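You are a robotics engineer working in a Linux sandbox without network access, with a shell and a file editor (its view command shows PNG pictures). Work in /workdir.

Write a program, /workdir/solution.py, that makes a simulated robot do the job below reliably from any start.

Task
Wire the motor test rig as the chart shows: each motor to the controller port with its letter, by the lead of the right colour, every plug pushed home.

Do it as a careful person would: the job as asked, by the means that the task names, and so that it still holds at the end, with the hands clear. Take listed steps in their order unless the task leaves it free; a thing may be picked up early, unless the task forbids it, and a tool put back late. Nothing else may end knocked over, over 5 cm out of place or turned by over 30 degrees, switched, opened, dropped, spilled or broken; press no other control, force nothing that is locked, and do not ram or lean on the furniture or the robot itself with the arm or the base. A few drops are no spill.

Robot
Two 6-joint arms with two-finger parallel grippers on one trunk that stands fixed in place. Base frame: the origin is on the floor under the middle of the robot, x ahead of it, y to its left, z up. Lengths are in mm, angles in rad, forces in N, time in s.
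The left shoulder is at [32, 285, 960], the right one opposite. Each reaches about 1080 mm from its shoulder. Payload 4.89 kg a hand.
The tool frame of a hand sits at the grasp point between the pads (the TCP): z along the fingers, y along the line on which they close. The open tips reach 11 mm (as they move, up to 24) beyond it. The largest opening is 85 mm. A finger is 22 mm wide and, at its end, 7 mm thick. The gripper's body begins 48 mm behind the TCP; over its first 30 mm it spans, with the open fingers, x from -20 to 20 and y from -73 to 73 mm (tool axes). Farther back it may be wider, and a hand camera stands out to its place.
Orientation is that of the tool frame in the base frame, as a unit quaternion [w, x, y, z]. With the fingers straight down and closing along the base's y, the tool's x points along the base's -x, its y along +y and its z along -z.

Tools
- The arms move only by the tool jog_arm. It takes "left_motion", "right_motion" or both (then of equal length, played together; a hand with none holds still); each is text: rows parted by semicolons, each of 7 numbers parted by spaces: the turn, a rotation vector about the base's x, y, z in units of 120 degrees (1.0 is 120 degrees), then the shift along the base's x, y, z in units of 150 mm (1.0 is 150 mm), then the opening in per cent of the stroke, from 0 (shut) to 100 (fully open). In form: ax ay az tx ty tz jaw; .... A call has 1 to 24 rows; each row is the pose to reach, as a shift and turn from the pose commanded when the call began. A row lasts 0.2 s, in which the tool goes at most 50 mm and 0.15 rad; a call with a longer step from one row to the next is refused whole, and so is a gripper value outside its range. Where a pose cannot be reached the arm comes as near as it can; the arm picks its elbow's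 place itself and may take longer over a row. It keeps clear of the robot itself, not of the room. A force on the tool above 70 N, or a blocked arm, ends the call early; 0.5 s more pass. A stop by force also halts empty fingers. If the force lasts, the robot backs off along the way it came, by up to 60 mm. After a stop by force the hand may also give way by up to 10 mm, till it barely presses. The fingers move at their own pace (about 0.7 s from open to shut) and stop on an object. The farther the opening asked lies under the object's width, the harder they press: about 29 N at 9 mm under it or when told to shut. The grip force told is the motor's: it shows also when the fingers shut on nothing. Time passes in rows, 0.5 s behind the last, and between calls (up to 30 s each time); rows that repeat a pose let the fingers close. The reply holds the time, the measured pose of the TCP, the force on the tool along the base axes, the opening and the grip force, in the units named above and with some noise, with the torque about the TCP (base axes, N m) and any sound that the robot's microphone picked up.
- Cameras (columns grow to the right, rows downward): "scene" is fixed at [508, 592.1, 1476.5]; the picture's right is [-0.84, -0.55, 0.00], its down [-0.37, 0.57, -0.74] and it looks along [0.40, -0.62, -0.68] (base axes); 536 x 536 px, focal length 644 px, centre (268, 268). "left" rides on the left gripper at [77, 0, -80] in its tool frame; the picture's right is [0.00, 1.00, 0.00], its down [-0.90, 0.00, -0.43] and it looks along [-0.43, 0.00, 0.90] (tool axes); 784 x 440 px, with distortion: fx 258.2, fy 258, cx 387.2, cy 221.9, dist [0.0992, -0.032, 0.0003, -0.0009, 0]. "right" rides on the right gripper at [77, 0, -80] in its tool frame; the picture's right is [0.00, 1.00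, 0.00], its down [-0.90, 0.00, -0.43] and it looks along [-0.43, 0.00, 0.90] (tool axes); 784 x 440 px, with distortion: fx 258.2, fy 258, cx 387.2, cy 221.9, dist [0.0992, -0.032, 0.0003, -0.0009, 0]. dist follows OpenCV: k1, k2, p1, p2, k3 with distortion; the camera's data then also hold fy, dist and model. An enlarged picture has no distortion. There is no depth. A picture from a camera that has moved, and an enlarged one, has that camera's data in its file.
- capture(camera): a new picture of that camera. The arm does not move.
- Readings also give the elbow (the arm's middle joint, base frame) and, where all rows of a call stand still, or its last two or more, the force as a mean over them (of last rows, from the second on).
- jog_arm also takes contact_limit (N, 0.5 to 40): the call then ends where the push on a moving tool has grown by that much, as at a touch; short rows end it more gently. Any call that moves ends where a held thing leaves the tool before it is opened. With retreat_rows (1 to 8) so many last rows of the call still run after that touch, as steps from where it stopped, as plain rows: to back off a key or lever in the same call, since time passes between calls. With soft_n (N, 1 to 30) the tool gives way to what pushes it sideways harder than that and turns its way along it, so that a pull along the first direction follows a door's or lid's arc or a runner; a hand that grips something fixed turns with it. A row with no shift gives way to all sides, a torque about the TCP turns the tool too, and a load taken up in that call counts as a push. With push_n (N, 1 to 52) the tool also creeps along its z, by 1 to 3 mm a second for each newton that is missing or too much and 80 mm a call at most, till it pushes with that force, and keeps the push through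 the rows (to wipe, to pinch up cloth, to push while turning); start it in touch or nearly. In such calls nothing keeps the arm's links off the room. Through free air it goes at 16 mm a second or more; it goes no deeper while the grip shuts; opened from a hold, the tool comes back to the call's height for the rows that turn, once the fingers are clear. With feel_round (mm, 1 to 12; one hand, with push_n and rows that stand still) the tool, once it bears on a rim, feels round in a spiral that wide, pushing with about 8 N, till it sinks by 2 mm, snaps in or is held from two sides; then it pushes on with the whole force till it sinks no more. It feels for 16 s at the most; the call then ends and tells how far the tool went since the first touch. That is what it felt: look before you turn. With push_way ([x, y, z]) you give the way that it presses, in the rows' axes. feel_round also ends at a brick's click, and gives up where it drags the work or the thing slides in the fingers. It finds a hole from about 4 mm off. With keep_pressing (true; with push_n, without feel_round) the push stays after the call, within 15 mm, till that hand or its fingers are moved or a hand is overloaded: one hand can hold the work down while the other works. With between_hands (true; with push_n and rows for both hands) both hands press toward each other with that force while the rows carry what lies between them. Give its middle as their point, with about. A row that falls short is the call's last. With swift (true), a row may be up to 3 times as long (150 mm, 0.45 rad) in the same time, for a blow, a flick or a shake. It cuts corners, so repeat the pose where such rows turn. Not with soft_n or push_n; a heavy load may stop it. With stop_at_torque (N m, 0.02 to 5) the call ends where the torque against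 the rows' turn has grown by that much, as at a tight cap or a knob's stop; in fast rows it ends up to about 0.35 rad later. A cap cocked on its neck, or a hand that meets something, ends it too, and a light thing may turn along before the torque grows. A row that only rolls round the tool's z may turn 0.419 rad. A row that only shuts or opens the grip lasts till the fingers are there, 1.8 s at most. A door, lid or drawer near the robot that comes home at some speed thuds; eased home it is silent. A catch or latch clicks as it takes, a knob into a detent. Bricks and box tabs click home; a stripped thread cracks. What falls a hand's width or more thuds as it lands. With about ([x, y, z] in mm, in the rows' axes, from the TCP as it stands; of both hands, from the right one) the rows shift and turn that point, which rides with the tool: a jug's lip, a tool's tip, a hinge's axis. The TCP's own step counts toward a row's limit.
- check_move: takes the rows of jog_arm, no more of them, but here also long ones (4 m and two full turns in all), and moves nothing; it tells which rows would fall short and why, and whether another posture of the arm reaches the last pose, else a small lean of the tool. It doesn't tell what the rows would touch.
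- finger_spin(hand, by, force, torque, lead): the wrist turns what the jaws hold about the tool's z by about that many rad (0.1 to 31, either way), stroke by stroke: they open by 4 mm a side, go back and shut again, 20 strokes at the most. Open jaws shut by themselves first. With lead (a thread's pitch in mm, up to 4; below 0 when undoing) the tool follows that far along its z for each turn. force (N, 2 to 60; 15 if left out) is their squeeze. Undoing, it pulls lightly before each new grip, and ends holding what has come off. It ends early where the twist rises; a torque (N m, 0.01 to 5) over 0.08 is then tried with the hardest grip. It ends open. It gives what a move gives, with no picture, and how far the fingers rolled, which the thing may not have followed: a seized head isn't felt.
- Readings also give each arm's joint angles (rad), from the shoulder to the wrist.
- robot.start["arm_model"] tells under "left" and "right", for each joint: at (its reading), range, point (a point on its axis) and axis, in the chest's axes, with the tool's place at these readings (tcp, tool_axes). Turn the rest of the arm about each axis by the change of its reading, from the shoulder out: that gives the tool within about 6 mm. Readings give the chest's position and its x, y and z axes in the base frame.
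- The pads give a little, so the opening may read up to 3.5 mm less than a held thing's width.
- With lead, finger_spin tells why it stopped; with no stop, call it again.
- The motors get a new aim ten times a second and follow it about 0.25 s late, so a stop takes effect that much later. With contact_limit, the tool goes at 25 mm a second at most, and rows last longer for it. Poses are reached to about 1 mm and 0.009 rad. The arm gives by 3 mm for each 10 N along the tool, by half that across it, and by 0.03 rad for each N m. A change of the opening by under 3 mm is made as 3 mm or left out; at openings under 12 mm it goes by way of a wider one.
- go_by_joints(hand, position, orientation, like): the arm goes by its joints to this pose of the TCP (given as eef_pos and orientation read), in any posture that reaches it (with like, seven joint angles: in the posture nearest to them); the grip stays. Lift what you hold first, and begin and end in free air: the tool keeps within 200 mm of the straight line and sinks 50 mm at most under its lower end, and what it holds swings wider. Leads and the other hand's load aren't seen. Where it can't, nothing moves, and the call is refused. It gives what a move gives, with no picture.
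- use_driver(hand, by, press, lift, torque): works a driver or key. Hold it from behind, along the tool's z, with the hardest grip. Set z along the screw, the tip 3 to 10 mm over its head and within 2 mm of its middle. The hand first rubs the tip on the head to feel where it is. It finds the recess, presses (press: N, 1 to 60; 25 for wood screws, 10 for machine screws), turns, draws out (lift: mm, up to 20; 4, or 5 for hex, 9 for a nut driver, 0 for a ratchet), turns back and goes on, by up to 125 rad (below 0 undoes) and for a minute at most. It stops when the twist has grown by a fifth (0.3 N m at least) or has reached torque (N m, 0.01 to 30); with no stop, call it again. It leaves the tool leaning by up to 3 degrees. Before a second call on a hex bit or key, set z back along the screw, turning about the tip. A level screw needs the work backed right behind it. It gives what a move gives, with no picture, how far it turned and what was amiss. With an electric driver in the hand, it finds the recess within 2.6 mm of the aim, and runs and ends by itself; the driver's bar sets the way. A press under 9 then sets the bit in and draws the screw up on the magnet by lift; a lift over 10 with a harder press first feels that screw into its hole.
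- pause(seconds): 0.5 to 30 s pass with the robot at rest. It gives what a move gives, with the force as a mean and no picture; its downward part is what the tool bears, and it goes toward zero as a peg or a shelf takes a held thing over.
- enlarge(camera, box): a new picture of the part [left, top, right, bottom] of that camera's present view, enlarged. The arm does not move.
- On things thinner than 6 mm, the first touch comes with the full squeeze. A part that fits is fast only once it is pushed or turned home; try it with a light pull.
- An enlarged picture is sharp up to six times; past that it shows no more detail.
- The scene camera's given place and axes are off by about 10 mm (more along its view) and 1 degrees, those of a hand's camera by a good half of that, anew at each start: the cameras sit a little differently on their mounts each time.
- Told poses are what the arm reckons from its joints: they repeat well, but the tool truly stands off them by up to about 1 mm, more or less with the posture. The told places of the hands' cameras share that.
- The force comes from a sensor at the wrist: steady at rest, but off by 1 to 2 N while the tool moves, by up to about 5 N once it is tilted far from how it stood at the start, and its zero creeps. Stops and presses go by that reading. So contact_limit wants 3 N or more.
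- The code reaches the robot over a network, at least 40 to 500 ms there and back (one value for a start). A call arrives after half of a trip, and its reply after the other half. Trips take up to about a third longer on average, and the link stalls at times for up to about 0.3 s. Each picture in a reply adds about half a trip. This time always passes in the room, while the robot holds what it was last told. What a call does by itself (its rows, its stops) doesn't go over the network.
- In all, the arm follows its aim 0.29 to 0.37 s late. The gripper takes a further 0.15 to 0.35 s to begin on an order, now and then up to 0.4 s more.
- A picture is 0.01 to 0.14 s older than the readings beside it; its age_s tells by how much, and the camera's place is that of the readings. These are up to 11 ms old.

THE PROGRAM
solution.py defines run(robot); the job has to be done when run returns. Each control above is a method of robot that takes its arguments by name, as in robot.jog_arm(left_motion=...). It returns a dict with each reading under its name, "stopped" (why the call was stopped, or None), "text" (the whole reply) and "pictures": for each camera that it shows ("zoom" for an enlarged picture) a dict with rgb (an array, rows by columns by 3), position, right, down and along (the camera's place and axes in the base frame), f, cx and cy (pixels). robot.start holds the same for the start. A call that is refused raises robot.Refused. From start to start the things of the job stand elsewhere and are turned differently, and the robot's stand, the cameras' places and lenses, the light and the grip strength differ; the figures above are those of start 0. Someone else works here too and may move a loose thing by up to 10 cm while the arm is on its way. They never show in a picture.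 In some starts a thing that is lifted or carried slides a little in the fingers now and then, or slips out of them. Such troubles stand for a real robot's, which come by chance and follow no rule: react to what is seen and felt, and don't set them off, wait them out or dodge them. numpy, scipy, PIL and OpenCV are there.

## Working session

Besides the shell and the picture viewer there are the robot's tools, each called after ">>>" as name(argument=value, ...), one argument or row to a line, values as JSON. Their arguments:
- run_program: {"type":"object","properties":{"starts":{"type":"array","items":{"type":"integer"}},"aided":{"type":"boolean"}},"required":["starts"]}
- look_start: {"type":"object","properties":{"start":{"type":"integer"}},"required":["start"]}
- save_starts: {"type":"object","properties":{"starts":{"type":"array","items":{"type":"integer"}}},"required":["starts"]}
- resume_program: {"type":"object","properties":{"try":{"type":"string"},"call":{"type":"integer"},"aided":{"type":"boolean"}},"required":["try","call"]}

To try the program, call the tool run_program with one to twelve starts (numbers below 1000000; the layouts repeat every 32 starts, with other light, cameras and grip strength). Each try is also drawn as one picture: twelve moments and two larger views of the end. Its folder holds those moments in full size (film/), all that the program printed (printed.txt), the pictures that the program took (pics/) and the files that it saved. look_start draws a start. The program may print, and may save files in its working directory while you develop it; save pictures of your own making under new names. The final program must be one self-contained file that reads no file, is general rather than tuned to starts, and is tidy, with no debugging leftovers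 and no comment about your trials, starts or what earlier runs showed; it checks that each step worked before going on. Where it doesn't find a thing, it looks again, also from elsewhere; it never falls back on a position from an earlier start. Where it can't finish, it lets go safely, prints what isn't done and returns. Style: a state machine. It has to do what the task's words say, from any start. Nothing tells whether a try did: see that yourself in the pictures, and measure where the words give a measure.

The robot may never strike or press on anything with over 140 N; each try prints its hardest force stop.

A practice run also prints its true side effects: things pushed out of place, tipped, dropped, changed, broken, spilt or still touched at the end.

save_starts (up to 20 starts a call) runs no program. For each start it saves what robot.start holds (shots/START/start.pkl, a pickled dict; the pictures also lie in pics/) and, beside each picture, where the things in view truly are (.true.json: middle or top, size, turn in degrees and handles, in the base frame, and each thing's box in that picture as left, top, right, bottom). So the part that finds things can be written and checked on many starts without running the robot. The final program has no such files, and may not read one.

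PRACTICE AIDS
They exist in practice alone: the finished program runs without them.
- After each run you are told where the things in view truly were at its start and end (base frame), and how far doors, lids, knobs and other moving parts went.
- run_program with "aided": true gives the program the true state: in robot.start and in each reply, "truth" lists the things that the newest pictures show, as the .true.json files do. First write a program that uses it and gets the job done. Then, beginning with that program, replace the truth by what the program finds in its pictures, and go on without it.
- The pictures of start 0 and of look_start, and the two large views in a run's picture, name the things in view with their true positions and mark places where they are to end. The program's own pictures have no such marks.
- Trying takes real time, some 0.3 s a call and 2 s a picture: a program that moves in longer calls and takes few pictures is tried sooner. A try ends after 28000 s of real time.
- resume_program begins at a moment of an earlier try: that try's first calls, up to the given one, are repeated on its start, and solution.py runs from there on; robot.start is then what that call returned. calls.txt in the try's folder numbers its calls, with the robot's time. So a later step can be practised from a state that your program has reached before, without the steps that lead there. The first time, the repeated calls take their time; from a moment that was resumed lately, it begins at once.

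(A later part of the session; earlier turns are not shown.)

```bash
cd /workdir && sed -n 1,380p src/h_job.py
```

```text
# ---------------------------------------------------------------- the job

CORD_OPENING = 15.0
DRAW = 14.0
MOST_SETBACKS = 7  # in the survey, or with one lead, before it is given up


def first_of(options, allowed):
    """The cheapest of some (cost, choice) pairs that is allowed."""
    for _, choice in sorted(options, key=lambda option: option[0]):
        if allowed(choice):
            return choice
    raise Setback("the arms have no pose for this step")


def outward(hand, point):
    """The azimuth in which an arm reaches out to a point."""
    return azimuth(point - MIRROR[hand] @ SHOULDER)


def crosswise(lean):
    """The right tool's axes for holding a cord up so that its long end leaves toward the left."""
    return turn(heading(-70 * DEG) * lean) @ leaning(-105 * DEG, 5 * DEG)


def curling(point, toward, tilt):
    """A plug whose cord leaves it tilted from the vertical toward an azimuth, and curls on that way."""
    return Pose(point, axes(-math.cos(tilt) * Z - math.sin(tilt) * heading(toward), heading(toward)))


def cord_above(point, height):
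    """Balls round a cord that hangs down to a point."""
    return np.array([[*(point + Z * h), 25 + 0.2 * h] for h in np.arange(0, max(height, 120), 30)])


class Job:
    """The state machine. Each state is a method that returns the next one, or raises a Setback."""

    def __init__(self, robot):
        self.hands = Hands(robot)
        self.room = Room(self.hands)
        self.stood = None     # the rig's frame at the start
        self.letters = None   # of the ports and of the motors
        self.wiring = {}      # colour: (index of its port, index of its motor) in SOCKETS
        self.todo = []        # colours, the next one first
        self.filled = set()   # sockets with a plug snapped home
        self.seen_at = {}     # colour: where that lead last lay
        self.colour = self.bench = self.lead = None   # the lead in hand, its bench map and its trace there
        self.crossing = []    # colours of the leads that lay across it
        self.held = {}        # hand: the pose of the plug in its fingers, in the tool's frame
        self.tries = collections.Counter()

    @property
    def rig(self):
        return self.room.rig

    @property
    def yaw(self):
        return azimuth(self.rig.R[:, 0])

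    def again(self, what):
        """Count one more try of something with the present lead. Returns how many that makes."""
        self.tries[self.colour, what] += 1
        return self.tries[self.colour, what]

    # ------------------------------------------------------------ survey

    def find_rig(self):
        hands = self.hands
        hands.opening["left"] = STROKE
        for x, y, z, lean in ((620, 250, 1030, 20), (540, 250, 1080, 16), (660, 330, 1080, 24), (640, 130, 1080, 20),
                              (560, 470, 1080, 20)):
            hands.move("left", Pose([x, y, z], leaning(0, lean * DEG)), rest=2)
            rig = spot_rig(hands.look("left", np.array([x + 170, y, BENCH_HEIGHT + 50]), 640))
            if rig is not None:
                self.room.rig = rig
                return self.measure_rig
        raise Setback("could not find the rig")

    def measure_rig(self):
        hands, room = self.hands, self.room
        middle = self.rig.to_world([30, 0, 56])
        farther = 15 * (self.again("measure") - 1)
        views = [("left", room.look_from("left", middle, self.yaw + toward * DEG, lean * DEG, distance + farther, 330, 0))
                 for toward, lean, distance in ((0, 20, 240), (55, 5, 220), (-55, 5, 220), (-90, 20, 230), (0, 35, 300))]
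        room.travel("left", room.home("left").shifted(100 * Y))
        views += [("right", room.look_from("right", middle, toward * DEG, lean * DEG, distance + farther, 340, 5 * DEG))
                  for toward, lean, distance in ((55, 22, 330), (20, 25, 380))]
        room.travel("right", room.home("right"))
        room.rig, hands.mount = calibrate(views, self.rig)
        for hand in HANDS:
            hands.white[hand] = hands.white[hand] / WHITE * socket_white([v for h, v in views if h == hand], self.rig)
        if self.wiring:
            return self.clear_rig
        self.stood = self.rig
        self.letters = read_rig([view for _, view in views], self.rig)
        return self.study_chart

    def study_chart(self):
        for toward, lean, distance, aside in ((0, 62, 470, -70), (-10, 50, 560, -70), (10, 62, 560, 60),
                                              (-20, 62, 560, -200)):
            view = self.room.look_from("left", self.rig.p + [260, aside, 180], toward * DEG, lean * DEG, distance, 760)
            try:
                colours, self.room.chart = read_chart(view)
            except Setback:
                continue
            ports, motors = self.letters
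            self.wiring = {c: (ports.index(letter), 5 + motors.index(letter)) for letter, c in colours.items()}
            # The left hand comes at the motors from the left, so they are wired from right to left.
            self.todo = sorted(self.wiring, key=lambda c: -self.wiring[c][1])
            return self.clear_rig
        raise Setback("could not read the chart")

    # ------------------------------------------------------------ leads on the bench

    def bench_map(self, hand, centre, distance):
        centre = np.r_[centre[:2], self.rig.p[2]]
        view = self.room.look_from(hand, centre, 0.6 * outward(hand, centre), 4 * DEG, distance, 1.8 * distance, 14 * DEG)
        return BenchMap(view, centre, self.rig, self.room.chart)

    def find_lead(self, hand):
        """Make a bench map that shows the present lead well, and trace the lead in it."""
        colour = self.colour
        self.hands.opening[hand] = STROKE
        places = [(self.seen_at[colour], 330)] if colour in self.seen_at else []
        places += [(self.rig.p + [x, y, 0], 440) for x, y in ((60, -290), (60, -480), (150, -400), (-30, -330),
                                                             (60, -700), (-40, -60), (150, -100))]
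        for centre, distance in places:
            for _ in range(3):
                self.bench = self.bench_map(hand, centre, distance)
                leads = {c: self.bench.lead(c) for c in self.todo}
                self.seen_at.update({c: lead.spots.mean(0) for c, lead in leads.items() if lead})
                self.lead = leads[colour]
                if self.lead is None:
                    break
                if self.lead.score > 200 or norm((self.seen_at[colour] - centre)[:2]) < 35:
                    self.crossing = [c for c, lead in leads.items() if lead and c != colour
                                     and cKDTree(lead.spots).query(self.lead.spots)[0].min() < 7]
                    print("lead", round(self.lead.score), self.lead.pinned, self.crossing)  #dbg
                    return
                centre, distance = self.seen_at[colour], 330
        raise Setback(f"could not find the {colour} lead")

    def cord_grip(self, spot, course, lean):
        """The tool pose with the fingers' lowest corners on the bench beside a cord."""
        R = leaning(course, lean)
        return Pose(np.r_[spot[:2], self.rig.p[2]] - R @ [11 * np.sign(lean), 0, TIP]
                    - 3 * np.sign(lean) * heading(course), R)

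    def plan_pick(self, hand, shortest=40, longest=70):
        """A clear spot on the cord, best that far from a plug; its distance from there; the tool pose that takes it."""
        bench, options = self.bench, []
        for spot, course, straight, length in list(zip(*self.lead[:4]))[::3]:
            if spot[0] > bench.edge + 18 and length > 13:
                cost = (900 * bench.crowding(spot, course) + 120 * (1 - straight) + 12 * abs(wrap(course - 0.3))
                        + max(0, length - longest) + max(0, length - longest - 40) + 2 * max(0, shortest - length)
                        + 70 * bench.crossed(self.colour, spot, course, length)
                        + max(0, self.rig.to_local(spot)[1] + 215))
                options += [(cost + 2.2 * abs(lean), (spot, length, course, lean * DEG))
                            for lean in (0, 10, 20, 30, 38, -10, -20, -30)]

        def allowed(choice):
            pose = self.cord_grip(choice[0], *choice[2:])
            return (min(ease(hand, pose), ease(hand, pose.shifted(45 * Z))) > 0.05
                    and self.room.clearance(hand, pose.shifted(4 * Z), CORD_OPENING) > 2.5)

        spot, length, *slant = first_of(options, allowed)
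        return spot, length, self.cord_grip(spot, *slant)

    def grip_cord(self, hand, spot, pose):
        """Make sure that the cord is still there, set the fingers on the bench on both sides of it, and shut them."""
        hands = self.hands
        hands.opening[hand] = CORD_OPENING
        self.room.travel(hand, pose.shifted(45 * Z), rest=2)
        view, across = hands.look(hand, spot, 160), pose.R[:, 1]
        strip = lead_map(view.sample(sheet(spot, across, cross(Z, across), 80, 80, 1.0)), self.colour, 1.0)
        profile = strip[35:46, 32:49].mean(0)
        if profile.max() < 0.35:
            raise Setback(f"the {self.colour} lead is no longer where it was")
        weights = profile ** 2 * (np.abs(np.arange(17) - profile.argmax()) < 4)
        pose = pose.shifted(across * (weights @ np.arange(-8, 9) / weights.sum()))
        hands.move(hand, pose.shifted(11 * Z), speed=90.0)
        if not hands.feel(hand, pose.shifted(-8 * Z)):
            raise Setback("the fingers did not meet the bench")
        print("touch", hands.aim[hand].p[2] - pose.p[2], "lean", math.acos(-pose.R[2, 2]) / DEG, self.rig.to_local(spot))  #dbg
        hands.move(hand, hands.aim[hand].shifted(0.7 * Z))
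        if not 1.2 < hands.jaws(hand, 0.0) < 5.0:
            hands.jaws(hand, CORD_OPENING)
            raise Setback(f"the fingers missed the {self.colour} cord")

    def lay_down(self, hand, length=300.0):
        """Lay what hangs from a hand, about that long, out flat on the freest strip of the bench, and let go."""
        hands, room, bench = self.hands, self.room, self.bench
        unfit, options = bench.unfit(self.colour, self.todo[self.todo.index(self.colour):]), []
        for x, y, swing in itertools.product(range(-40, 221, 20), range(-220, -560, -20), range(-90, 91, 15)):
            end = self.rig.p + [x, y, 0]
            toward = outward(hand, end) + np.clip(swing, -60, 60) * DEG
            course = outward(hand, end) + swing * DEG + math.pi * (hand in self.held)
            strip = sheet(end + (30 - length / 2) * heading(course), heading(course), heading(course + math.pi / 2),
                          length + 20, 64, 8.0)
            cost = (500 * sample(unfit, bench.cells(strip)).mean() + 0.1 * abs(swing) + 10 * abs(wrap(course - 0.3))
                    + max(0, norm(end - SHOULDER) - 930))
            options += [(cost + 0.2 * lean, (end, toward, lean * DEG, course)) for lean in (10, 25, 38)]

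        def way(end, toward, lean, course):
            low = self.cord_grip(end, toward, lean).shifted(6 * Z)
            return [low.shifted(share * (length - 45) * (Z - heading(course))) for share in (1, 0.7, 0.35, 0)]

        high, *_, low = way(*first_of(options, lambda choice: all(
            ease(hand, pose) > 0.08 and room.clearance(hand, pose, 50) > 3 for pose in way(*choice))))
        print("lay", self.rig.to_local(high.p), self.rig.to_local(low.p), min(o[0] for o in options))  #dbg
        room.travel(hand, high, speed=100.0, rest=4)
        hands.move(hand, low.shifted(8 * Z), speed=80.0)
        hands.feel(hand, low)
        self.release(hand, hands.gap(hand) + 25)
        self.seen_at[self.colour] = (high.p + low.p) / 2
        room.travel(hand, room.home(hand))

    def clear_rig(self):
        """Before any wiring is in the way: see whether the rig stands on a lead."""
        pinned = []
        for centre in ([130, -170, 0], [30, -200, 0]):
            bench = self.bench_map("left", self.rig.to_world(centre), 330)
            leads = {colour: bench.lead(colour) for colour in self.todo}
            pinned += [(lead.score, colour) for colour, lead in leads.items() if lead and lead.pinned]
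        print("pinned", pinned)  #dbg
        if pinned and self.again("shift") <= 2:
            self.colour = max(pinned)[1]
            return self.shift_rig
        self.room.travel("left", self.room.home("left"))
        return self.choose_lead

    def shift_rig(self):
        """The left hand lifts the rig by its middle motor and sets it down farther left, off the lead."""
        hands, room = self.hands, self.room
        grip = first_of(enumerate(self.rig @ Pose(MOTOR_GRIP, leaning(side * math.pi / 2, 0)) for side in (-1, 1)),
                        lambda pose: all(ease("left", pose.shifted(v)) > 0.02 for v in (0, 45 * Z, 45 * Z + 130 * Y)))
        hands.opening["left"] = MOTOR_DEPTH + 18
        room.travel("left", grip.shifted(45 * Z))
        if hands.feel("left", grip):
            raise Setback("the fingers met the rig too early")
        try:
            if abs(hands.jaws("left", 0.0) - MOTOR_DEPTH) > 5:
                raise Setback("the fingers did not close squarely on the motor")
            hands.feel("left", grip.shifted(10 * Z), 35.0)
            self.carry_rig()
        finally:
            hands.feel("left", hands.aim["left"].shifted((grip.p - 1.5 - hands.aim["left"].p) * Z), 25.0)
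            self.release("left", MOTOR_DEPTH + 18)
        room.travel("right", room.home("right"))
        return self.find_rig

    def carry_rig(self):
        """Carry the rig left in steps, till the right hand's camera sees the lead lie free."""
        hands, watched = self.hands, self.rig.to_world([70, -170, 0])
        view = self.room.look_from("right", watched, 0.6 * outward("right", watched), 4 * DEG, 330, 600, 14 * DEG)
        for _ in range(11):
            lead = BenchMap(view, watched, self.rig, self.room.chart).lead(self.colour)
            print("carry", lead and (lead.pinned, round(lead.score)))  #dbg
            if hands.feel("left", hands.aim["left"].shifted(12 * Y), 8.0) or not hands.holds("left"):
                return
            self.room.rig = self.rig.shifted(12 * Y)
            if lead and not lead.pinned and lead.score > 120:
                return
            view = hands.look("right", watched, 600)

    def choose_lead(self):
        if not self.todo:
            return self.return_rig
        self.colour = self.todo[0]
        self.find_lead("right")
        return self.pick_cord

    def pick_cord(self):
        try:
            spot, _, pose = self.plan_pick("right")
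        except Setback:
            if self.again("fetch") > 3:
                raise
            return self.fetch_lead
        self.grip_cord("right", spot, pose)
        self.hands.move("right", self.hands.aim["right"].shifted(45 * Z), speed=90.0)
        return self.lift_lead

    def fetch_lead(self):
        """Drag a lead that the right hand cannot lift by its end over the bench toward that hand."""
        hands, room, bench = self.hands, self.room, self.bench
        try:
            hand, (spot, _, pose) = "right", self.plan_pick("right", 120, FAR)
        except Setback:
            hand, (spot, _, pose) = "left", self.plan_pick("left", 120, FAR)
            room.travel("right", room.home("right"))
        unfit, options = bench.unfit(self.colour, self.todo), []
        for course, far in itertools.product(np.arange(0, 360, 15) * DEG, (100, 140, 180)):
            end = spot + far * heading(course)
            strip = sheet(end - 70 * heading(course), heading(course), heading(course + math.pi / 2), 160, 56, 8.0)
            options.append((500 * sample(unfit, bench.cells(strip)).mean() + norm((end - SHOULDER)[:2]),
                            pose.shifted(end - spot)))
        end = first_of(options, lambda goal: ease(hand, goal) > 0.05 and all(
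            room.clearance(hand, pose.toward(goal, share).shifted(15 * Z), 5) > 2 for share in np.linspace(0, 1, 7)))
        self.grip_cord(hand, spot, pose)
        hands.move(hand, hands.aim[hand].shifted(15 * Z), speed=60.0)
        hands.feel(hand, end.shifted(15 * Z), 6.0)
        hands.feel(hand, hands.aim[hand].shifted(-12 * Z))
        self.release(hand, CORD_OPENING + 10)
        self.seen_at[self.colour] = (pose.p + end.p) / 2
        room.travel(hand, room.home(hand))
        return self.choose_lead

    def lift_lead(self):
        """Hold the cord up crosswise, so that the hanging plug shows a broad face to the robot."""
        options = [(lean + 0.2 * abs(y + 80), Pose([self.rig.p[0] + 15, y, self.rig.p[2] + 350], crosswise(lean * DEG)))
                   for lean in (12, 20, 28) for y in (-80, -110)]
        self.room.travel("right", first_of(options, lambda pose: ease("right", pose) > 0.15), speed=120.0)
        if not self.hands.holds("right"):
            raise Setback(f"the {self.colour} cord slipped from the fingers")
        return self.unhook

    def find_hooked(self):
        """Points on another lead that the lifted one has taken up with it, if there is any."""
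        hands, level = self.hands, self.rig.p[2]
        # Much else in the room is white, so the white lead counts only where it lay across this one.
        others = [colour for colour in self.todo[1:] if colour != "white" or colour in self.crossing]
        if not others:
            return np.zeros((0, 3))
        hands.opening["left"] = 60.0
        top = hands.aim["right"].p
        middle = np.r_[top[:2] + [15, 40], level + 90]
        sides = [(-10, 30), (-70, 30)] + [(-110, 20), (-40, 5)] * ("white" in others)
        views = [self.room.look_from("left", middle, toward * DEG, lean * DEG, 370, 640, 8 * DEG, cord_above(middle, 260))
                 for toward, lean in sides]
        points = middle + np.mgrid[-130:130:4, -130:130:4, -66:100:4].reshape(3, -1).T
        return hooked_lead(views, self.colour, others, points, level + 3)

    def unhook(self):
        """If another lead's loop hangs on the lifted plug, lower the plug and walk it out between that lead's legs."""
        hands, room, hooked = self.hands, self.room, self.find_hooked()
        if not len(hooked):
            return self.take_first
        room.travel("left", room.home("left"))
        if self.again("unhook") % 4 == 0:
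            raise Setback(f"another lead hangs on the {self.colour} one")
        to_feet = -unit([*np.cov(hooked.T)[2, :2], 0])
        print("hooked", len(hooked), np.cov(hooked.T)[2, :2] / hooked[:, 2].var(), hooked[:, 2].max() - self.rig.p[2])  #dbg
        top = hands.aim["right"].p
        for far, drop in ((0, 75), (120, 75)):
            goals = [(-share, Pose(top + share * far * to_feet - drop * Z, crosswise(lean * DEG)))
                     for share in (1, 0.75, 0.5, 0) for lean in (20, 30, 40)]
            hands.move("right", first_of(goals, lambda pose: ease("right", pose) > 0.08
                                         and room.clearance("right", pose) > 30), speed=100.0, rest=3)
            peek(self, "unhook", 450)  #dbg
        return self.lift_lead

    # ------------------------------------------------------------ from hand to hand

    def sight_plug(self, hand, expected, viewpoints, distance, reach, fingers=()):
        """Find a plug that the other hand holds up, from two viewpoints (azimuth, lean) or more."""
        middle = expected.to_world(PLUG_MIDDLE)
        cord = cord_above(middle, self.hands.aim[OTHER[hand]].p[2] - middle[2])
        sightings = []
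        for n, (toward, lean) in enumerate(np.radians(viewpoints)):
            wide = n > 2
            view = self.room.look_from(hand, middle, toward, lean, distance + 60 * wide,
                                       460 if wide else 110 + 3.5 * reach, 8 * DEG, cord)
            sightings.append(Sighting(view, self.colour, middle, fingers))
            for other in sightings[-2::-1][:2]:
                fit, merit = find_plug([other, sightings[-1]], expected, reach if n < 2 else 100)
                print("plug fit", merit, fit and (fit.agreement, fit.slips.ravel()))  #dbg
                if merit > 1.1:
                    print("plug", desc(fit.plug.shifted(-expected.p)))  #dbg
                    return fit, [other, sightings[-1]]
        raise Setback(f"could not find the {self.colour} plug")

    def free_grip(self, hand, plug, grips, gap, other, least=0.0):
        """The plug's frame, as it is or flipped, and the first of the grips on it that the arm can take; or None."""
        for grip, frame in itertools.product(grips, (plug, plug @ FLIP)):
            if all(ease(hand, pose) > 0.05 and self.room.clearance(hand, pose, gap, other) > least
                   for pose in (frame @ grip, (frame @ grip).backed(50))):
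```

```bash
cd /workdir && sed -n 381,720p src/h_job.py
```

```text
                return frame, grip
        return None

    def grasp_plug(self, hand, fit, sightings, grip, width, gap):
        """Come up to a plug with the fingers that far apart, look once more, and close them on it."""
        hands, plug = self.hands, fit.plug
        hands.opening[hand] = gap
        cord = np.array([[*plug.to_world([0, 0, -d]), 8] for d in (0, 15, 35, 55)])
        self.room.travel(hand, (plug @ grip).backed(50), cord, rest=2)
        close = Sighting(hands.look(hand, plug.to_world(PLUG_MIDDLE), 60), self.colour, plug.p, sightings[0].fingers)
        plug, _, agreement = polish(sightings + [close], fit, (2.0, 1.2, 0.7, 0.5))
        print("close fit", agreement, plug.p - fit.plug.p, turn_between(fit.plug.R, plug.R) / DEG)  #dbg
        if agreement[-1] < 0.3:
            raise Setback(f"the {self.colour} plug is not where it was seen")
        tru(self, "near", plug)  #dbg
        hands.settle(hand, plug @ grip)
        tru(self, "round", plug)  #dbg
        if not width - 3.5 < hands.jaws(hand, 0.0) < width + 1.2:
            print("gap", hands.gap(hand))  #dbg
            self.release(hand, gap)
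            raise Setback(f"the fingers did not close squarely on the {self.colour} plug")
        print("gap", hands.gap(hand))  #dbg
        held = squared(hands.measured(hand).inverse() @ plug, Y)
        self.held[hand] = held.shifted(-held.to_world(PLUG_MIDDLE)[1] * Y)
        tru(self, "shut", hands.measured(hand) @ self.held[hand])  #dbg

    def release(self, hand, gap):
        """Open a hand and draw it back."""
        hands = self.hands
        hands.jaws(hand, gap)
        self.held.pop(hand, None)
        hands.move(hand, first_of([(-far, hands.aim[hand].backed(far)) for far in (70, 50, 30)],
                                  lambda pose: ease(hand, pose) > 0), speed=100.0)

    def take_hanging(self, hand, expected, viewpoints, distance, reach, grips):
        """Take a hanging plug by its narrow faces; the other hand swings it round if it faces the wrong way."""
        hands, room, holder, gap = self.hands, self.room, OTHER[hand], PLUG_WIDE + 20
        hands.opening[hand] = 60.0
        for _ in range(3):
            tru(self, "before draw")  #dbg
            # A plug at rest may hang askew; drawn up a little, it falls into line under its cord.
            for _ in range(2):
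                hands.move(holder, hands.aim[holder].shifted(DRAW * Z / 2), speed=20.0, rest=2)
                tru(self, "drawn")  #dbg
            fit, sightings = self.sight_plug(hand, expected.shifted(DRAW * Z), viewpoints, distance, reach)
            found = self.free_grip(hand, fit.plug, grips, gap, room.other_arm(hand))
            if found:
                return self.grasp_plug(hand, fit._replace(plug=found[0]), sightings, found[1], PLUG_WIDE, gap)

            def swung(pose, spin, shift):
                return pose.turned(Z * spin * DEG, fit.plug.p).shifted(shift)

            def allowed(swing):
                top = swung(hands.aim[holder], *swing)
                return ease(holder, top) > 0.08 and room.clearance(holder, top) > 30 and all(
                    self.free_grip(hand, swung(fit.plug, swing[0] + stray, swing[1]), grips, gap,
                                   arm_balls(holder, top, hands.gap(holder)), 5.0) for stray in (0, -12, 12))

            shifts = [np.array(v) for v in itertools.product((0, -50), (0, -50), (0, 50))]
            swing = first_of([(abs(spin) + 0.3 * norm(v), (spin, v)) for spin in range(-105, 106, 15) for v in shifts],
                             allowed)
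            print("swing", swing)  #dbg
            room.travel(hand, room.home(hand))
            room.travel(holder, swung(hands.aim[holder], *swing), speed=120.0)
            expected = swung(fit.plug, *swing)
        raise Setback(f"the {self.colour} plug does not hang so that it can be taken")

    def take_first(self):
        """The left hand takes the plug that hangs from the right one."""
        top = self.hands.aim["right"]
        ahead = azimuth(-top.R[:, 0])
        self.take_hanging("left", curling(top.p - 40 * heading(ahead) - 195 * Z, ahead, -12 * DEG),
                          [(-70, 32), (-10, 30), (-45, 25), (-100, 30), (15, 25)], 270, 36,
                          [plug_grip(slant * DEG, Y) for slant in (42, 37)])
        return self.let_hang

    def let_hang(self):
        """The right hand lets go, and the left one holds the lead out with the other plug hanging."""
        hands, room, rig = self.hands, self.room, self.rig
        aside = min(rig.p[1] - 280, 10)
        options = [(abs(tilt - 50) + 0.3 * abs(x - 50) + 0.1 * abs(y - aside),
                    curling([rig.p[0] + x, y, rig.p[2] + 430], 150 * DEG, tilt * DEG) @ self.held["left"].inverse())
                   for tilt in (50, 58, 66) for x in (50, 35, 20) for y in (aside, aside + 30)]
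        hang = first_of(options, lambda pose: ease("left", pose) > 0.2)
        if hands.holds("right"):
            options = [(abs(lean - 30) + far, Pose(hang.p + [-45, -far, -130], crosswise(lean * DEG)))
                       for lean in (30, 40, 50) for far in (120, 140, 160, 180)]
            room.together(hang, first_of(options, lambda pose: room.pair_clearance(hang, pose) > 10), speed=120.0)
            hands.jaws("right", 45.0)
            self.held.pop("right", None)
            hands.move("right", hands.aim["right"].shifted([-30, -70, 30]))
        else:
            room.travel("left", hang, speed=120.0)
        return self.pinch_second

    def pinch_second(self):
        """The right hand takes the hanging plug by its nose, and leaves the body free for the left one."""
        top = self.hands.aim["left"] @ self.held["left"]
        toward = azimuth(top.R[:, 0])
        self.take_hanging("right", curling(top.p + 65 * heading(toward) - 235 * Z, toward + math.pi, -8 * DEG),
                          [(50, 24), (-15, 24), (90, 26), (20, 30), (70, 35)], 300, 45,
                          [nose_grip(slant * DEG) for slant in (12, 17, 22)])
        return self.plug_motor

    # ------------------------------------------------------------ into the sockets

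    def seat(self, socket, height=0.0):
        """The left tool's pose with its plug so high over a socket: by ports from the front, by motors from the left."""
        poses = [self.rig @ Pose(SOCKETS[socket] + height * Z, axes(-Z, side * X)) @ self.held["left"].inverse()
                 for side in (-1, 1)]
        return max(poses, key=lambda pose: pose.R[:, 2] @ self.rig.R @ (X if socket < 5 else -Y))

    def offer_pose(self, left_poses):
        """Where the right hand holds the second plug, ahead of the rig, while the left hand is at the motor."""
        held, room, motor = self.held["right"], self.room, self.wiring[self.colour][1]
        options = []
        for ahead, aside, toward, lean in itertools.product((-70, -90), (-110, -140, -80), (80, 90, 70), (68, 76, 84)):
            R = leaning(toward * DEG, lean * DEG)
            plug = Pose(self.rig.to_world([ahead, SOCKETS[motor, 1] + aside, 105]), R @ held.R)
            options.append((abs(ahead + 70) + abs(aside + 110) + abs(toward - 80) + lean, plug @ held.inverse()))

        def allowed(pose):
            plug = pose @ held
            take = plug @ plug_grip(48 * DEG, -X * np.sign(plug.R[0, 0]))
            return (all(room.pair_clearance(left, pose.shifted(rise * Z)) > 8 for left, rise in left_poses)
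                    and all(ease("left", p) > 0.08 and room.clearance("left", p, 30) > 10 for p in (take, take.backed(50))))

        return first_of(options, allowed)

    def check_rig(self, socket):
        """Bring the rig's frame up to date from where the left hand is, and from beside that if need be."""
        hands = self.hands
        for shift, width in ((None, 300), ([-25, 25, 15], 450), ([0, -40, 0], 450)):
            if shift is not None:
                hands.move("left", hands.aim["left"].shifted(shift), rest=2)
            view = hands.look("left", self.rig.to_world(SOCKETS[socket]), width)
            rig, seen = track_rig(view, self.rig, [k for k in range(10) if k not in self.filled])
            print("rig", rig.p - self.rig.p, (azimuth(rig.R[:, 0]) - self.yaw) / DEG, np.array(seen))  #dbg
            moved, self.room.rig = norm(rig.p - self.rig.p), rig
            if socket in seen and moved < 8:
                return

    def press(self, *forces, **options):
        """Push the left hand's plug down with one force after another. Returns whether it snapped home."""
        hands = self.hands
        for force in forces:
            hands.play({"left": [hands.aim["left"]] * 3}, push_n=force, push_way=[0, 0, -1], **options)
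            print("pushed", force, options, self.rig.to_local((hands.measured("left") @ self.held["left"]).p) - SOCKETS[self.wiring[self.colour][self.wiring[self.colour][1] not in self.filled]], hands.force("left"), said(self)[:2])  #dbg
            if hands.heard("snap"):
                return True
        return False

    def feel_for_slot(self, socket):
        """Feel round on a socket's rim, and set the plug upright again. Returns whether it snapped home at once."""
        hands, held = self.hands, self.held["left"]
        if self.press(10, feel_round=5):
            return True
        upright, tip = self.seat(socket), (hands.measured("left") @ held).to_world(BLADE * Z)
        hands.move("left", upright.shifted(tip - (upright @ held).to_world(BLADE * Z) + 0.5 * Z), rest=2)
        return hands.heard("snap")

    def push_home(self, socket):
        hands = self.hands
        hands.settle("left", self.seat(socket, BLADE + 3))
        home = self.press(12, 22)
        if not home and (hands.measured("left").p - self.seat(socket).p)[2] < BLADE - 0.7:
            home = self.press(30, 38, 46)
        if not home:
            self.press(3)
            home = self.feel_for_slot(socket) or self.press(14, 23, 31, 39, 46)
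        if home:
            self.filled.add(socket)
        self.press(1)
        if not home:
            raise Setback(f"the {self.colour} plug did not snap home")

    def let_go(self, width, way, far):
        """The left hand leaves a plug in its socket, feeling its way out from between the cords."""
        hands = self.hands
        hands.jaws("left", width + 11)
        hands.take_bearings("left")
        del self.held["left"]
        if hands.feel("left", hands.aim["left"].shifted(45 * way)):
            raise Setback("the fingers caught on something")
        hands.move("left", hands.aim["left"].shifted(far * way), speed=80.0)

    def plug_motor(self):
        hands, room = self.hands, self.room
        motor = self.wiring[self.colour][1]
        high = first_of(enumerate(self.seat(motor, 130).shifted(-back * X) for back in (0, 20, 40, 60)),
                        lambda pose: ease("left", pose) > 0.1)
        room.together(high, self.offer_pose([(high, 50), (self.seat(motor, 25), 0)]).shifted(50 * Z), speed=120.0, rest=2)
        self.check_rig(motor)
        room.together(self.seat(motor, 25), self.offer_pose([(self.seat(motor, 25), 0)]), speed=80.0, rest=1)
        self.push_home(motor)
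        self.let_go(PLUG_WIDE, unit(Z - hands.aim["left"].R[:, 2]), 120)
        hands.opening["left"] = 45.0
        hands.move("left", hands.aim["left"].shifted(-200 * X))
        return self.take_second

    def take_second(self):
        """The left hand takes the plug that the right one offers by its broad faces."""
        hands, room, gap = self.hands, self.room, PLUG_THIN + 11
        hands.opening["left"] = 45.0
        fit, sightings = self.sight_plug("left", hands.measured("right") @ self.held["right"],
                                         [(-70, 36), (-10, 36), (-45, 25), (-90, 30), (10, 20)], 250, 12,
                                         finger_boxes(hands.measured("right"), PLUG_WIDE))
        grip = plug_grip(48 * DEG, -X * np.sign(fit.plug.R[0, 0]), 4.5)
        if not self.free_grip("left", fit.plug, [grip], gap, room.other_arm("left"), -8.0):
            raise Setback(f"the left hand cannot get at the {self.colour} plug")
        self.grasp_plug("left", fit, sightings, grip, PLUG_THIN, gap)
        self.release("right", 28.0)
        room.travel("right", room.home("right"))
        return self.plug_port

    def plug_port(self):
        hands, port = self.hands, self.wiring[self.colour][0]
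        high = self.seat(port, 60)
        hands.move("left", high.turned(self.rig.R[:, 1] * 20 * DEG, high.p).shifted(self.rig.R @ [-60, -18, 0]),
                   speed=100.0, rest=2)
        self.check_rig(port)
        hands.move("left", self.seat(port, 18).shifted(-25 * self.rig.R[:, 0]), speed=80.0)
        hands.move("left", self.seat(port, 15), speed=60.0, rest=1)
        self.push_home(port)
        self.todo.remove(self.colour)
        self.let_go(PLUG_THIN, -hands.aim["left"].R[:, 2], 100)
        self.room.travel("left", self.room.home("left"))
        return self.choose_lead

    def return_rig(self):
        """If the rig was shifted, push it back with both finger ends against its board."""
        hands, room = self.hands, self.room
        far, way = -self.rig.to_local(self.stood.p)[1], -self.rig.R[:, 1]
        if far > 30 and self.again("return") == 1:
            R = leaning(azimuth(way), 8 * DEG)
            low = Pose(self.rig.to_world([50, 146 + 25, 6]) - R @ [-11, 0, 11], R)
            hands.opening["left"] = STROKE
            room.travel("left", low.shifted(230 * Z - 30 * way))
            hands.move("left", low.shifted(40 * Z), speed=100.0)
            if not hands.feel("left", low):
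                hands.feel("left", low.shifted((25 + far) * way), 32.0)
                self.room.rig = self.rig.shifted(max(0, (hands.measured("left").p - low.p) @ way - 25) * way)
            hands.move("left", hands.aim["left"].shifted(25 * Z - 50 * way), speed=80.0)
            hands.move("left", hands.aim["left"].shifted(200 * Z))
        return self.inspect

    def inspect(self):
        """Look over the wiring, and take the hands clear."""
        for toward, lean in ((0, 12), (-50, 8), (30, 20)):
            self.room.look_from("left", self.rig.to_world([30, 0, 70]), self.yaw + toward * DEG, lean * DEG, 430, 420)
        self.room.travel("left", self.room.home("left"))
        return None

    # ------------------------------------------------------------ setbacks

    def recover(self):
        """Go on from what the hands hold now."""
        hands, room = self.hands, self.room
        hands.wait(0.5)
        self.held = {hand: plug for hand, plug in self.held.items() if hands.holds(hand)}
        tries = self.again("recover")
        if not self.wiring:
            return self.find_rig if tries < MOST_SETBACKS else None
        for hand in HANDS:
            if not hands.holds(hand):
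                self.withdraw(hand)
        holding = [hand for hand in HANDS if hands.holds(hand)]
        port, motor = self.wiring[self.colour or self.todo[0]]
        if motor in self.filled and port not in self.filled:
            if "left" in self.held and tries < MOST_SETBACKS:
                if "right" in holding:
                    self.release("right", 28.0)
                    room.travel("right", room.home("right"))
                hands.move("left", hands.aim["left"].shifted(20 * Z), speed=60.0)
                return self.plug_port
            if "right" in self.held and tries < MOST_SETBACKS:
                return self.take_second
            return self.give_up
        if "left" in self.held and self.again("hang") % 3:
            hands.move("left", hands.aim["left"].shifted(25 * Z), speed=60.0)
            if "right" in self.held:
                self.release("right", 35.0)
                room.travel("right", room.home("right"))
            return self.let_hang
        if holding == ["right"] and not self.held and self.again("lift") % 2:
            return self.lift_lead
        if len(holding) == 2:
            self.release("right", 35.0)
            room.travel("right", room.home("right"))
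        if holding:
            self.lay_down(holding[0])
        if tries >= MOST_SETBACKS:
            return self.give_up
        return self.choose_lead if self.filled else self.find_rig

    def withdraw(self, hand):
        """Take an empty hand out of the way."""
        hands, room = self.hands, self.room
        if norm(hands.aim[hand].p - room.home(hand).p) > 120:
            if room.clearance(hand, hands.aim[hand], other=room.other_arm(hand)) < 40:
                self.release(hand, max(hands.gap(hand), CORD_OPENING))
            room.travel(hand, room.home(hand))

    def give_up(self):
        """Let go of the present lead and go on to the next."""
        for hand in HANDS:
            if self.hands.holds(hand):
                self.release(hand, self.hands.gap(hand) + 12)
            self.withdraw(hand)
        if self.colour in self.todo:
            self.todo.remove(self.colour)
        return self.choose_lead

    def report(self):
        if not self.wiring:
            print("Not done: the rig and the chart could not be read.")
        for colour, sockets in self.wiring.items():
            for socket, name in zip(sockets, ("port", "motor")):
                if socket not in self.filled:
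                    print(f"Not done: the {colour} lead is not in its {name}.")


def run(robot):
    job = Job(robot)
    state, setbacks = job.find_rig, 0
    while state is not None:
        try:
            state = state()
        except Setback as setback:
            print(f"{state.__name__}: {setback}")
            setbacks += 1
            state = job.recover if setbacks < 6 * MOST_SETBACKS else None
    job.report()
```

```bash
cd /workdir && cat src/d_leads.py src/f_plug.py
```

```text
# ---------------------------------------------------------------- leads on the bench

def hue_gap(rgb, colour):
    """Angle between each pixel's colour and a given one."""
    length = np.linalg.norm(rgb, axis=-1) + 1e-3
    return np.arccos(np.clip(rgb @ unit(colour).astype(np.float32) / length, -1, 1))


def ground(level, scale):
    """The median of a 0..1 image over some 50 mm round each pixel."""
    shrink = min(1.0, 0.5 / scale)
    small = cv2.resize(np.clip(level, 0, 1) * 255, None, fx=shrink, fy=shrink, interpolation=cv2.INTER_AREA)
    small = cv2.medianBlur(small.astype(np.uint8), max(3, int(50 * scale * shrink) | 1))
    return cv2.resize(small.astype(np.float32) / 255, level.shape[::-1])


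def lead_map(rgb, colour, scale):
    """How much each pixel looks like a slim thing of this colour (0..1), at scale pixels per mm."""
    rgb = blur(rgb, max(0.6, 0.4 * scale))
    gap = hue_gap(rgb, COLOURS[colour])
    if colour == "white":
        level = rgb.min(2) / (1.3 * WHITE) / (1 + (gap / (7 * DEG)) ** 2)
        return np.clip(np.log((level + 0.02) / np.maximum(ground(level, scale) + 0.02, 0.18)) / 0.7, 0, 1)
    level = np.clip(rgb.max(2) / (0.1 * WHITE) - 0.6, 0, 1) / (1 + (gap / (11 * DEG)) ** 4)
    return np.clip(level - ground(level, scale), 0, 1)


FAR = 170  # no point of a cord is farther from a plug


def spread(seeds, mask):
    """Distance in pixels from the seeds, measured inside the mask."""
    distance = np.where(seeds, 0, FAR).astype(np.float32)
    reached = seeds.astype(np.uint8)
    for step in range(1, FAR):
        grown = cv2.dilate(reached, disc(1) if step % 3 else None) & mask
        distance[(grown > 0) & (reached == 0)] = step
        reached |= grown
    return distance


# Points along a cord; there, its azimuth toward the nearer plug, its straightness and its length to that plug;
# whether part of the lead is under the rig; how much it looks like a whole lead.
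Lead = collections.namedtuple("Lead", "spots courses straight from_plug pinned score")


class BenchMap:
    """The bench from straight above, one pixel a mm, made from one picture."""

    def __init__(self, view, centre, rig, chart):
        self.points = sheet(np.r_[centre[:2], rig.p[2] + 2], -Y, -X, 720, 520, 1.0)
        rgb, self.seen = view.sample(self.points), view.shows(self.points)
        outline = self.cells(view.on_level(view.project(rig.to_world(RIG_CORNERS)), rig.p[2]))
        self.rig = cv2.fillConvexPoly(np.zeros(self.seen.shape, np.uint8), cv2.convexHull(outline.astype(np.int32)), 1)
        paper = chart @ CHART_SHEET[0]
        eye = paper.to_local(view.pose.p)
        enter, leave = crossing(eye, paper.to_local(self.points) - eye, np.add(CHART_SHEET[1], 3))
        self.seen &= (self.rig == 0) & ((enter > leave) | (leave < 0))
        plain = self.seen & (hue_gap(rgb, COLOURS["white"]) < 12 * DEG)
        if plain.sum() < 2000:
            raise Setback("the picture does not show the bench")
        bench = np.median(rgb[plain], axis=0)
        rgb[~self.seen] = bench
        self.maps = {c: lead_map(rgb, c, 1.0) for c in COLOURS}
        self.masks = {c: (m > 0.5).astype(np.uint8) for c, m in self.maps.items()}
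        self.clutter = np.maximum.reduce([cv2.dilate(m, disc(1)) for m in self.masks.values()]).astype(np.float32)
        rgb = blur(rgb, 2.0)
        floor = (rgb @ [1.0, -1.25, 0] > 0) & self.seen
        beyond = floor.sum(1) > np.maximum(0.55 * self.seen.sum(1), 40)
        self.edge = self.points[beyond, 0, 0].max(initial=0.0)
        self.bare = self.seen & (hue_gap(rgb, bench) < 8 * DEG) & (rgb.max(2) > 0.4 * bench.max()) & (self.clutter == 0)

    def cells(self, points):
        """Column and row of points on the bench."""
        return (self.points[0, 0, :2] - np.asarray(points)[..., :2])[..., ::-1]

    def lead(self, colour):
        """The lead of a colour, or None if nothing in view looks like it."""
        own = cv2.morphologyEx(self.masks[colour], cv2.MORPH_CLOSE, disc(1))
        others = np.maximum.reduce([m for c, m in self.masks.items() if c != colour])
        joined = own | cv2.dilate(others, disc(2)) & cv2.morphologyEx(cv2.dilate(own, disc(2)), cv2.MORPH_CLOSE, disc(9))
        thickness = cv2.distanceTransform(own, cv2.DIST_L2, 5)
        plugs = cv2.morphologyEx(own, cv2.MORPH_OPEN, disc(5))
        level = blur(self.maps[colour], 1.5)
        gy, gx = np.gradient(level)
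        xx, yy, xy = blur(gx * gx, 4), blur(gy * gy, 4), blur(gx * gy, 4)
        across = 0.5 * np.arctan2(2 * xy, xx - yy)
        straight = np.hypot(xx - yy, 2 * xy) / (xx + yy + 1e-6)
        cell = np.stack(np.meshgrid(np.arange(own.shape[1]), np.arange(own.shape[0])), -1)
        step = np.stack([np.cos(across), np.sin(across)], -1)
        cord = ((level >= sample(level, cell + step)) & (level >= sample(level, cell - step)) & (straight > 0.5)
                & (thickness > 0.9) & (cv2.dilate(plugs, disc(3)) == 0))
        labels, count = ndimage.label(joined | cv2.dilate(self.rig, disc(3)), np.ones((3, 3)))
        length, bulk = (np.bincount(labels[m > 0], minlength=count + 1) for m in (cord, plugs))
        score = np.minimum(length, 280) - 0.3 * np.abs(bulk - 600) - 1000 * (bulk < 120)
        score[0] = -np.inf
        best = score.argmax()
        pinned = bool(np.any(labels[self.rig > 0] == best))
        if score[best] < -30 or length[best] < (25 if pinned else 70):
            return None
        whole = (labels == best) & joined
        rows, columns = np.nonzero(whole)
        cut = np.s_[rows.min():rows.max() + 1, columns.min():columns.max() + 1]
        from_plug = np.zeros(own.shape)
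        from_plug[cut] = spread(plugs[cut] & whole[cut], whole[cut])
        cord &= (whole > 0) & (from_plug < FAR)
        spots, distance = self.points[cord], from_plug[cord]
        courses = -across[cord]
        apart = spots[None] - spots[:, None]
        ahead = apart[..., 0] * np.cos(courses)[:, None] + apart[..., 1] * np.sin(courses)[:, None]
        rising = np.sum(ahead * (distance - distance[:, None]) * (np.linalg.norm(apart, axis=2) < 8), axis=1) > 0
        return Lead(spots, wrap(courses + math.pi * rising), straight[cord], distance, pinned, score[best])

    def unfit(self, colour, later):
        """How bad each pixel is as a place for the lead of a colour; it may lie on leads that are taken later."""
        own, beneath = (cv2.dilate(np.maximum.reduce([self.masks[c] for c in colours]), disc(7)) > 0
                        for colours in ([colour], [colour, *later]))
        taken = cv2.dilate(np.where(self.bare | own, 0, np.where(beneath, 0.25, 1)).astype(np.float32), disc(5))
        return taken + np.float32(4) * ((cv2.dilate(self.rig, disc(20)) > 0) | (self.points[..., 0] < self.edge + 20))

    def crowding(self, spot, course):
        """How much of the fingers' way round a spot on a cord is taken by leads (0..1)."""
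        across = heading(course + math.pi / 2)
        cells = self.cells([sheet(spot + side * 11.5 * across, across, heading(course), 12, 28, 2.0) for side in (-1, 1)])
        return float(np.mean(sample(self.clutter, cells)))

    def crossed(self, colour, spot, course, length):
        """Whether another lead crosses the cord between a spot and its plug."""
        cells = self.cells(spot + np.arange(0, length + 15, 2.0)[:, None] * heading(course))
        return any(np.sum(sample(mask, cells)) > 1 for c, mask in self.masks.items() if c not in (colour, "white"))


def hooked_lead(views, colour, others, points, level):
    """Those of the points that lie on another lead which hangs on the lead of this colour; the bench is at level."""
    scales = [view.scale(points.mean(0)) for view in views]
    maps = {c: [cv2.dilate(lead_map(view.rgb, c, scale), disc(2 * scale)) for view, scale in zip(views, scales)]
            for c in (colour, *others)}

    def aloft(tints):
        found = points
        for view, tint in zip(views, tints):
            found = found[view.shows(found) & (view.sample(found, tint) > 0.5)]
        for (view, _), (other, tint) in itertools.permutations(zip(views, tints), 2):
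            below = view.on_level(view.project(found), level)
            found = found[~other.shows(below) | (other.sample(below, cv2.dilate(tint, disc(2))) < 0.3)]
        return found

    own, hooked = aloft(maps[colour]), points[:0]
    for c in others if len(own) else ():
        found = aloft([tint * (1 - mine) for tint, mine in zip(maps[c], maps[colour])])
        apart = cKDTree(own).query(found)[0]
        if len(found): print("  aloft", c, len(own), len(found), np.sum(apart < 25), np.sum(apart < 60))  #dbg
        if np.sum(apart < 25) > 12 and len(found) > max(70, len(hooked)):
            hooked = found
    return hooked


# ---------------------------------------------------------------- plugs

# Plug frame: in the middle of the body's front face, z along the blade, x across the broad faces' width.
PLUG_WIDE, PLUG_THIN, PLUG_BODY, BLADE = 15.0, 10.0, 17.0, 7.0
PLUG_PARTS = [(np.array([0, 0, -PLUG_BODY / 2]), np.array([PLUG_WIDE, PLUG_THIN, PLUG_BODY]) / 2),
              (np.array([0, 0, BLADE / 2]), np.array([11.8, 4.8, BLADE]) / 2),
              (np.array([0, 0, -PLUG_BODY - 12]), np.array([2.6, 2.6, 12]))]
PINCH = 4.5  # so much of the body's front end is between the right fingers
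BEVEL = 0.15
PLUG_MIDDLE = PLUG_PARTS[0][0]
FLIP = Pose(np.zeros(3), turn(Z * math.pi))  # a plug looks the same from behind


def plug_edges():
    """Points on the edges of body and blade, with each edge's direction, its two faces' normals and its part."""
    rows = []
    for part, (middle, half) in enumerate(PLUG_PARTS[:2]):
        for along in range(3):
            first, second = np.eye(3)[(along + 1) % 3], np.eye(3)[(along + 2) % 3]
            for a, b in itertools.product((first, -first), (second, -second)):
                if part == 0 or (a + b)[2] >= 0:
                    rows += [(middle + (a + b) * (half - BEVEL) + t * np.eye(3)[along], np.eye(3)[along], a, b, [part] * 3)
                             for t in np.linspace(1.2 - half[along], half[along] - 1.2, int(half[along] * 1.2) + 1)]
    points, directions, first, second, part = np.array(rows).transpose(1, 0, 2)
    return points, directions, first, second, part[:, 0]


PLUG_EDGES = plug_edges()


def finger_boxes(tool, gap):
    """Frames and half sizes of a hand's two finger ends, with a little to spare."""
    return [(tool @ Pose([0, side * (gap / 2 + 4), TIP - 24], np.eye(3)), np.array([12.2, 3.7, 25.2])) for side in (-1, 1)]


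def visible_edges(view, plug, fingers=(), with_blade=False):
    """The plug's edge points in view, their outward normals in the picture, and which are on its outline."""
    points, directions, first, second, part = PLUG_EDGES
    sight = plug.to_local(view.pose.p) - points
    sight /= np.linalg.norm(sight, axis=1, keepdims=True)
    facing = np.column_stack([np.sum(first * sight, 1), np.sum(second * sight, 1)])
    outline = facing.min(1) < 0
    shown = np.where(outline, facing.max(1) > 0, facing.min(1) > 0.15)
    start = points + (BEVEL + 0.05) * (first + second)
    for frame, half in fingers:
        enter, leave = crossing(frame.to_local(plug.to_world(start)), sight @ plug.R.T @ frame.R, half)
        shown &= (enter > leave) | (leave < 0)
    for n, (middle, half) in enumerate(PLUG_PARTS):
        enter, leave = crossing(start - middle, sight, half)
        shown &= (enter > leave) | (leave < 0) & (n < 2)
        outline &= (enter > leave) | (part == n) if with_blade else part == 0
    world = plug.to_world(points)
    shown &= view.shows(world)
    pixels = view.project(world[shown])
    along = view.project(plug.to_world(points + directions)[shown]) - pixels
    normals = along[:, ::-1] * [1, -1] / (np.linalg.norm(along, axis=1, keepdims=True) + 1e-9)
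    outward = view.project(plug.to_world(points + first + second)[shown]) - pixels
    normals *= np.where(np.sum(normals * outward, 1, keepdims=True) < 0, -1, 1)
    return world[shown], pixels, normals, outline[shown]


class Sighting:
    """A picture, prepared for finding plugs of one colour near a point."""

    def __init__(self, view, colour, near, fingers=()):
        self.view, self.scale, self.fingers = view, view.scale(near), fingers
        self.map, self.with_blade = lead_map(view.rgb, colour, self.scale), colour == "white"
        self.tones = np.sqrt(blur(view.rgb, max(0.5, 0.12 * self.scale)) / WHITE + 0.01)

    def edge_offsets(self, plug, slip, reach, fine):
        """How far (mm) the picture's edges lie from the plug's, and how clear they are."""
        world, pixels, normals, outline = visible_edges(self.view, plug, self.fingers, self.with_blade)
        if not fine:
            world, pixels, normals, outline = world[outline], pixels[outline], normals[outline], outline[outline]
        step, side = (0.125, 3) if fine else (0.5, 3)
        steps = np.arange(-round(reach / step) - side, round(reach / step) + side + 1) * step
        if not len(world):
            return world, normals, np.zeros(0), np.zeros(0)
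        lines = pixels[:, None] + (slip + normals[:, None] * steps[:, None]) * self.scale

        def fall(profile):
            count = len(steps) - 2 * side
            return sum(profile[:, side - k:][:, :count] - profile[:, side + k:][:, :count]
                       for k in range(1, side + 1)) / side

        if fine:
            contrast = np.linalg.norm(fall(sample(self.tones, lines)), axis=2)
            strength = contrast / (contrast.max(1, keepdims=True) + 0.03)
        else:
            strength = np.maximum(fall(sample(self.map, lines)), 0)
        offsets = steps[side:-side]
        strength = strength * np.exp(-0.5 * (offsets / reach) ** 2)
        best = strength.argmax(1)
        peak = np.maximum(strength - 0.7 * strength.max(1, keepdims=True), 0)
        peak *= np.abs(np.arange(len(offsets)) - best[:, None]) <= side
        return world, normals, peak @ offsets / (peak.sum(1) + 1e-9), strength.max(1)

    def fill(self, plug, slip=0.0):
        """How well the colour fills the plug's body and stops at its outline (0..1)."""
        _, pixels, normals, outline = visible_edges(self.view, plug, self.fingers, self.with_blade)
        if outline.sum() < 6:
            return 0.0
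        inside, outside = (sample(self.map, pixels[outline] + self.scale * (slip + d * normals[outline]))
                           for d in (-1.2, 1.5))
        return float(np.mean(inside) - np.mean(outside))

    def tail(self, plug, slip=0.0):
        """How well the colour shows where the cord leaves the plug (0..1)."""
        pixels = self.view.project(plug.to_world([(0, 0, -PLUG_BODY - d) for d in (4, 8, 12, 16)]))
        return float(np.mean(sample(self.map, pixels + self.scale * slip)))


# A plug's pose; by how much (mm) each picture shows it aside of that; the share of its edges found in each.
Fit = collections.namedtuple("Fit", "plug slips agreement")


def fit_plug(sightings, plug, reaches, fine, firmness=(0.02,) * 6, slips=()):
    """Move a plug pose until its edges lie on the pictures'; firmness holds it to where it began.

    Each picture may slip a little as a whole, so that a swing or a camera's error does not twist the result.
    """
    start, count = plug, len(sightings)
    slips = np.vstack([np.reshape(slips, (-1, 2)), np.zeros((count - len(slips), 2))])
    firmness = np.r_[firmness, np.full(2 * count, 0.4 if count > 1 else 1e3)]
    for reach in reaches:
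        middle, rows, offsets, weights = plug.to_world(PLUG_MIDDLE), [], [], []
        for n, sighting in enumerate(sightings):
            world, normals, offset, strength = sighting.edge_offsets(plug, slips[n], reach, fine)
            camera = sighting.view.pose
            v = camera.to_local(world)
            push = np.column_stack([normals, -np.sum(normals * v[:, :2], 1) / v[:, 2]]) @ camera.R.T
            push *= (sighting.view.f / sighting.scale / v[:, 2])[:, None]
            rows.append(np.hstack([push @ plug.R, np.cross(world - middle, push) @ plug.R / 10,
                                   np.kron(np.eye(count)[n], normals)]))
            offsets.append(offset)
            weights.append(strength ** 2)
        ends = np.cumsum([len(offset) for offset in offsets])
        rows, offsets, weights = np.vstack(rows), np.concatenate(offsets), np.concatenate(weights)
        drift = np.r_[(middle - start.to_world(PLUG_MIDDLE)) @ plug.R, 10 * turn_between(start.R, plug.R) @ plug.R,
                      slips.ravel()]
        change = np.zeros(len(drift))
        for tolerance in (reach, reach / 2, reach / 4, reach / 4):
            trust = weights / (1 + ((offsets - rows @ change) / tolerance) ** 2)
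            change = np.linalg.solve(rows.T * trust @ rows + np.diag(firmness + 0.03),
                                     rows.T * trust @ offsets - firmness * drift)
        plug = plug.turned(plug.R @ change[3:6] / 10, middle).shifted(plug.R @ change[:3])
        slips += change[6:].reshape(-1, 2)
        found = np.split(np.sqrt(weights) * (np.abs(offsets - rows @ change) < 0.3), ends[:-1])
    return Fit(plug, slips, np.array([part.sum() / max(len(part), 1) for part in found]))


def polish(sightings, fit, reaches=(1.0, 0.7, 0.7, 0.5)):
    """The best of several fits that begin a little turned about the plug's axis."""
    fits = [fit_plug(sightings, fit.plug @ Pose(np.zeros(3), turn(Z * spin * DEG)), reaches, True, slips=fit.slips)
            for spin in (0, -4, 4, -9, 9)]
    return max(fits, key=lambda fit: fit.agreement.mean())


def find_plug(sightings, expected, reach):
    """The best fit for a plug that hangs within reach (mm) of the expected one, and its score."""
    steps = np.arange(-reach, reach + 1, 3.0)
    grid = expected.to_world(PLUG_MIDDLE) + np.stack(np.meshgrid(steps, steps, steps, indexing="ij"), -1)
    solids = [blur(cv2.erode(blur(s.map, 0.7 * s.scale), disc(2.8 * s.scale)), 1.5 * s.scale) * s.view.clear
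              for s in sightings]
    score = np.prod([0.05 + s.view.sample(grid, solid) * s.view.shows(grid) for s, solid in zip(sightings, solids)], 0)
    peaks = np.argwhere((score == ndimage.maximum_filter(score, 7)) & (score > 0.25 ** len(sightings)))
    score *= 1 - 0.25 * np.linalg.norm(grid - expected.to_world(PLUG_MIDDLE), axis=-1) / reach
    window = sheet(np.zeros(2), np.array([1, 0]), np.array([0, 1]), 17, 17, 1.0).reshape(-1, 2) + 0.5
    best = (0.0, None)
    for peak in sorted(map(tuple, peaks), key=lambda p: -score[p])[:6]:
        masses = [sample(solid, s.view.project(grid[peak]) + window * s.scale) ** 2 + 1e-6
                  for s, solid in zip(sightings, solids)]
        slips = [mass @ window / mass.sum() for mass in masses]
        tilts = [np.zeros(3), *(0.5 * RING[::2] @ expected.R.T)]
        poses = [turn(tilt) @ expected.R @ turn(Z * spin) for tilt in tilts for spin in np.arange(4) * math.pi / 4]
        poses = [Pose(grid[peak] - R @ (PLUG_MIDDLE + d * Z), R) for R in poses for d in (0, 3)]

        def looks(pose, slips):
            return np.mean([0.5 * s.fill(pose, d) + 0.3 * s.tail(pose, d) for s, d in zip(sightings, slips)])

        for pose in sorted(poses, key=lambda p: -looks(p, slips))[:10]:
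            fit = fit_plug(sightings, pose, (5, 3, 2, 2), False, slips=slips)
            for plug in (fit.plug, fit.plug.backed(3)):
                fine = fit_plug(sightings, plug, (1.5, 1.0, 0.7), True, slips=fit.slips)
                merit = fine.agreement.mean() + looks(fine.plug, fine.slips) - 0.03 * max(0, np.abs(fine.slips).max() - 2)
                best = max(best, (merit, fine), key=lambda pair: pair[0])
    merit, fit = best
    if fit is not None:
        plug = fit.plug if fit.plug.R[:, 0] @ expected.R[:, 0] > 0 else fit.plug @ FLIP
        fit = polish(sightings, fit._replace(plug=plug))
    return fit, merit


def squared(plug, across):
    """A plug turned so that the faces nearest to being square to a direction are so exactly."""
    shares = across @ plug.R
    axis = np.abs(shares).argmax()
    return plug.turned(cross(plug.R[:, axis] * np.sign(shares[axis]), across), plug.to_world(PLUG_MIDDLE))


def nose_grip(slant):
    """The tool pose in the plug's frame that pinches the narrow faces' front end, from the side and a little above."""
    R = axes(math.sin(slant) * Z - math.cos(slant) * Y, Z)
    return Pose(-PINCH * Z - R @ [-11, 0, TIP - 9], R)


def plug_grip(slant, side, short=3.0):
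    """The tool pose in the plug's frame: slanted from the plug's axis toward one side, the camera by the blade.

    The fingers' foremost corners stay short of the body's front face by so many mm.
    """
    R = axes(math.cos(slant) * Z - math.sin(slant) * side, Z)
    return Pose(-short * Z - R @ [11, 0, TIP], R)
```

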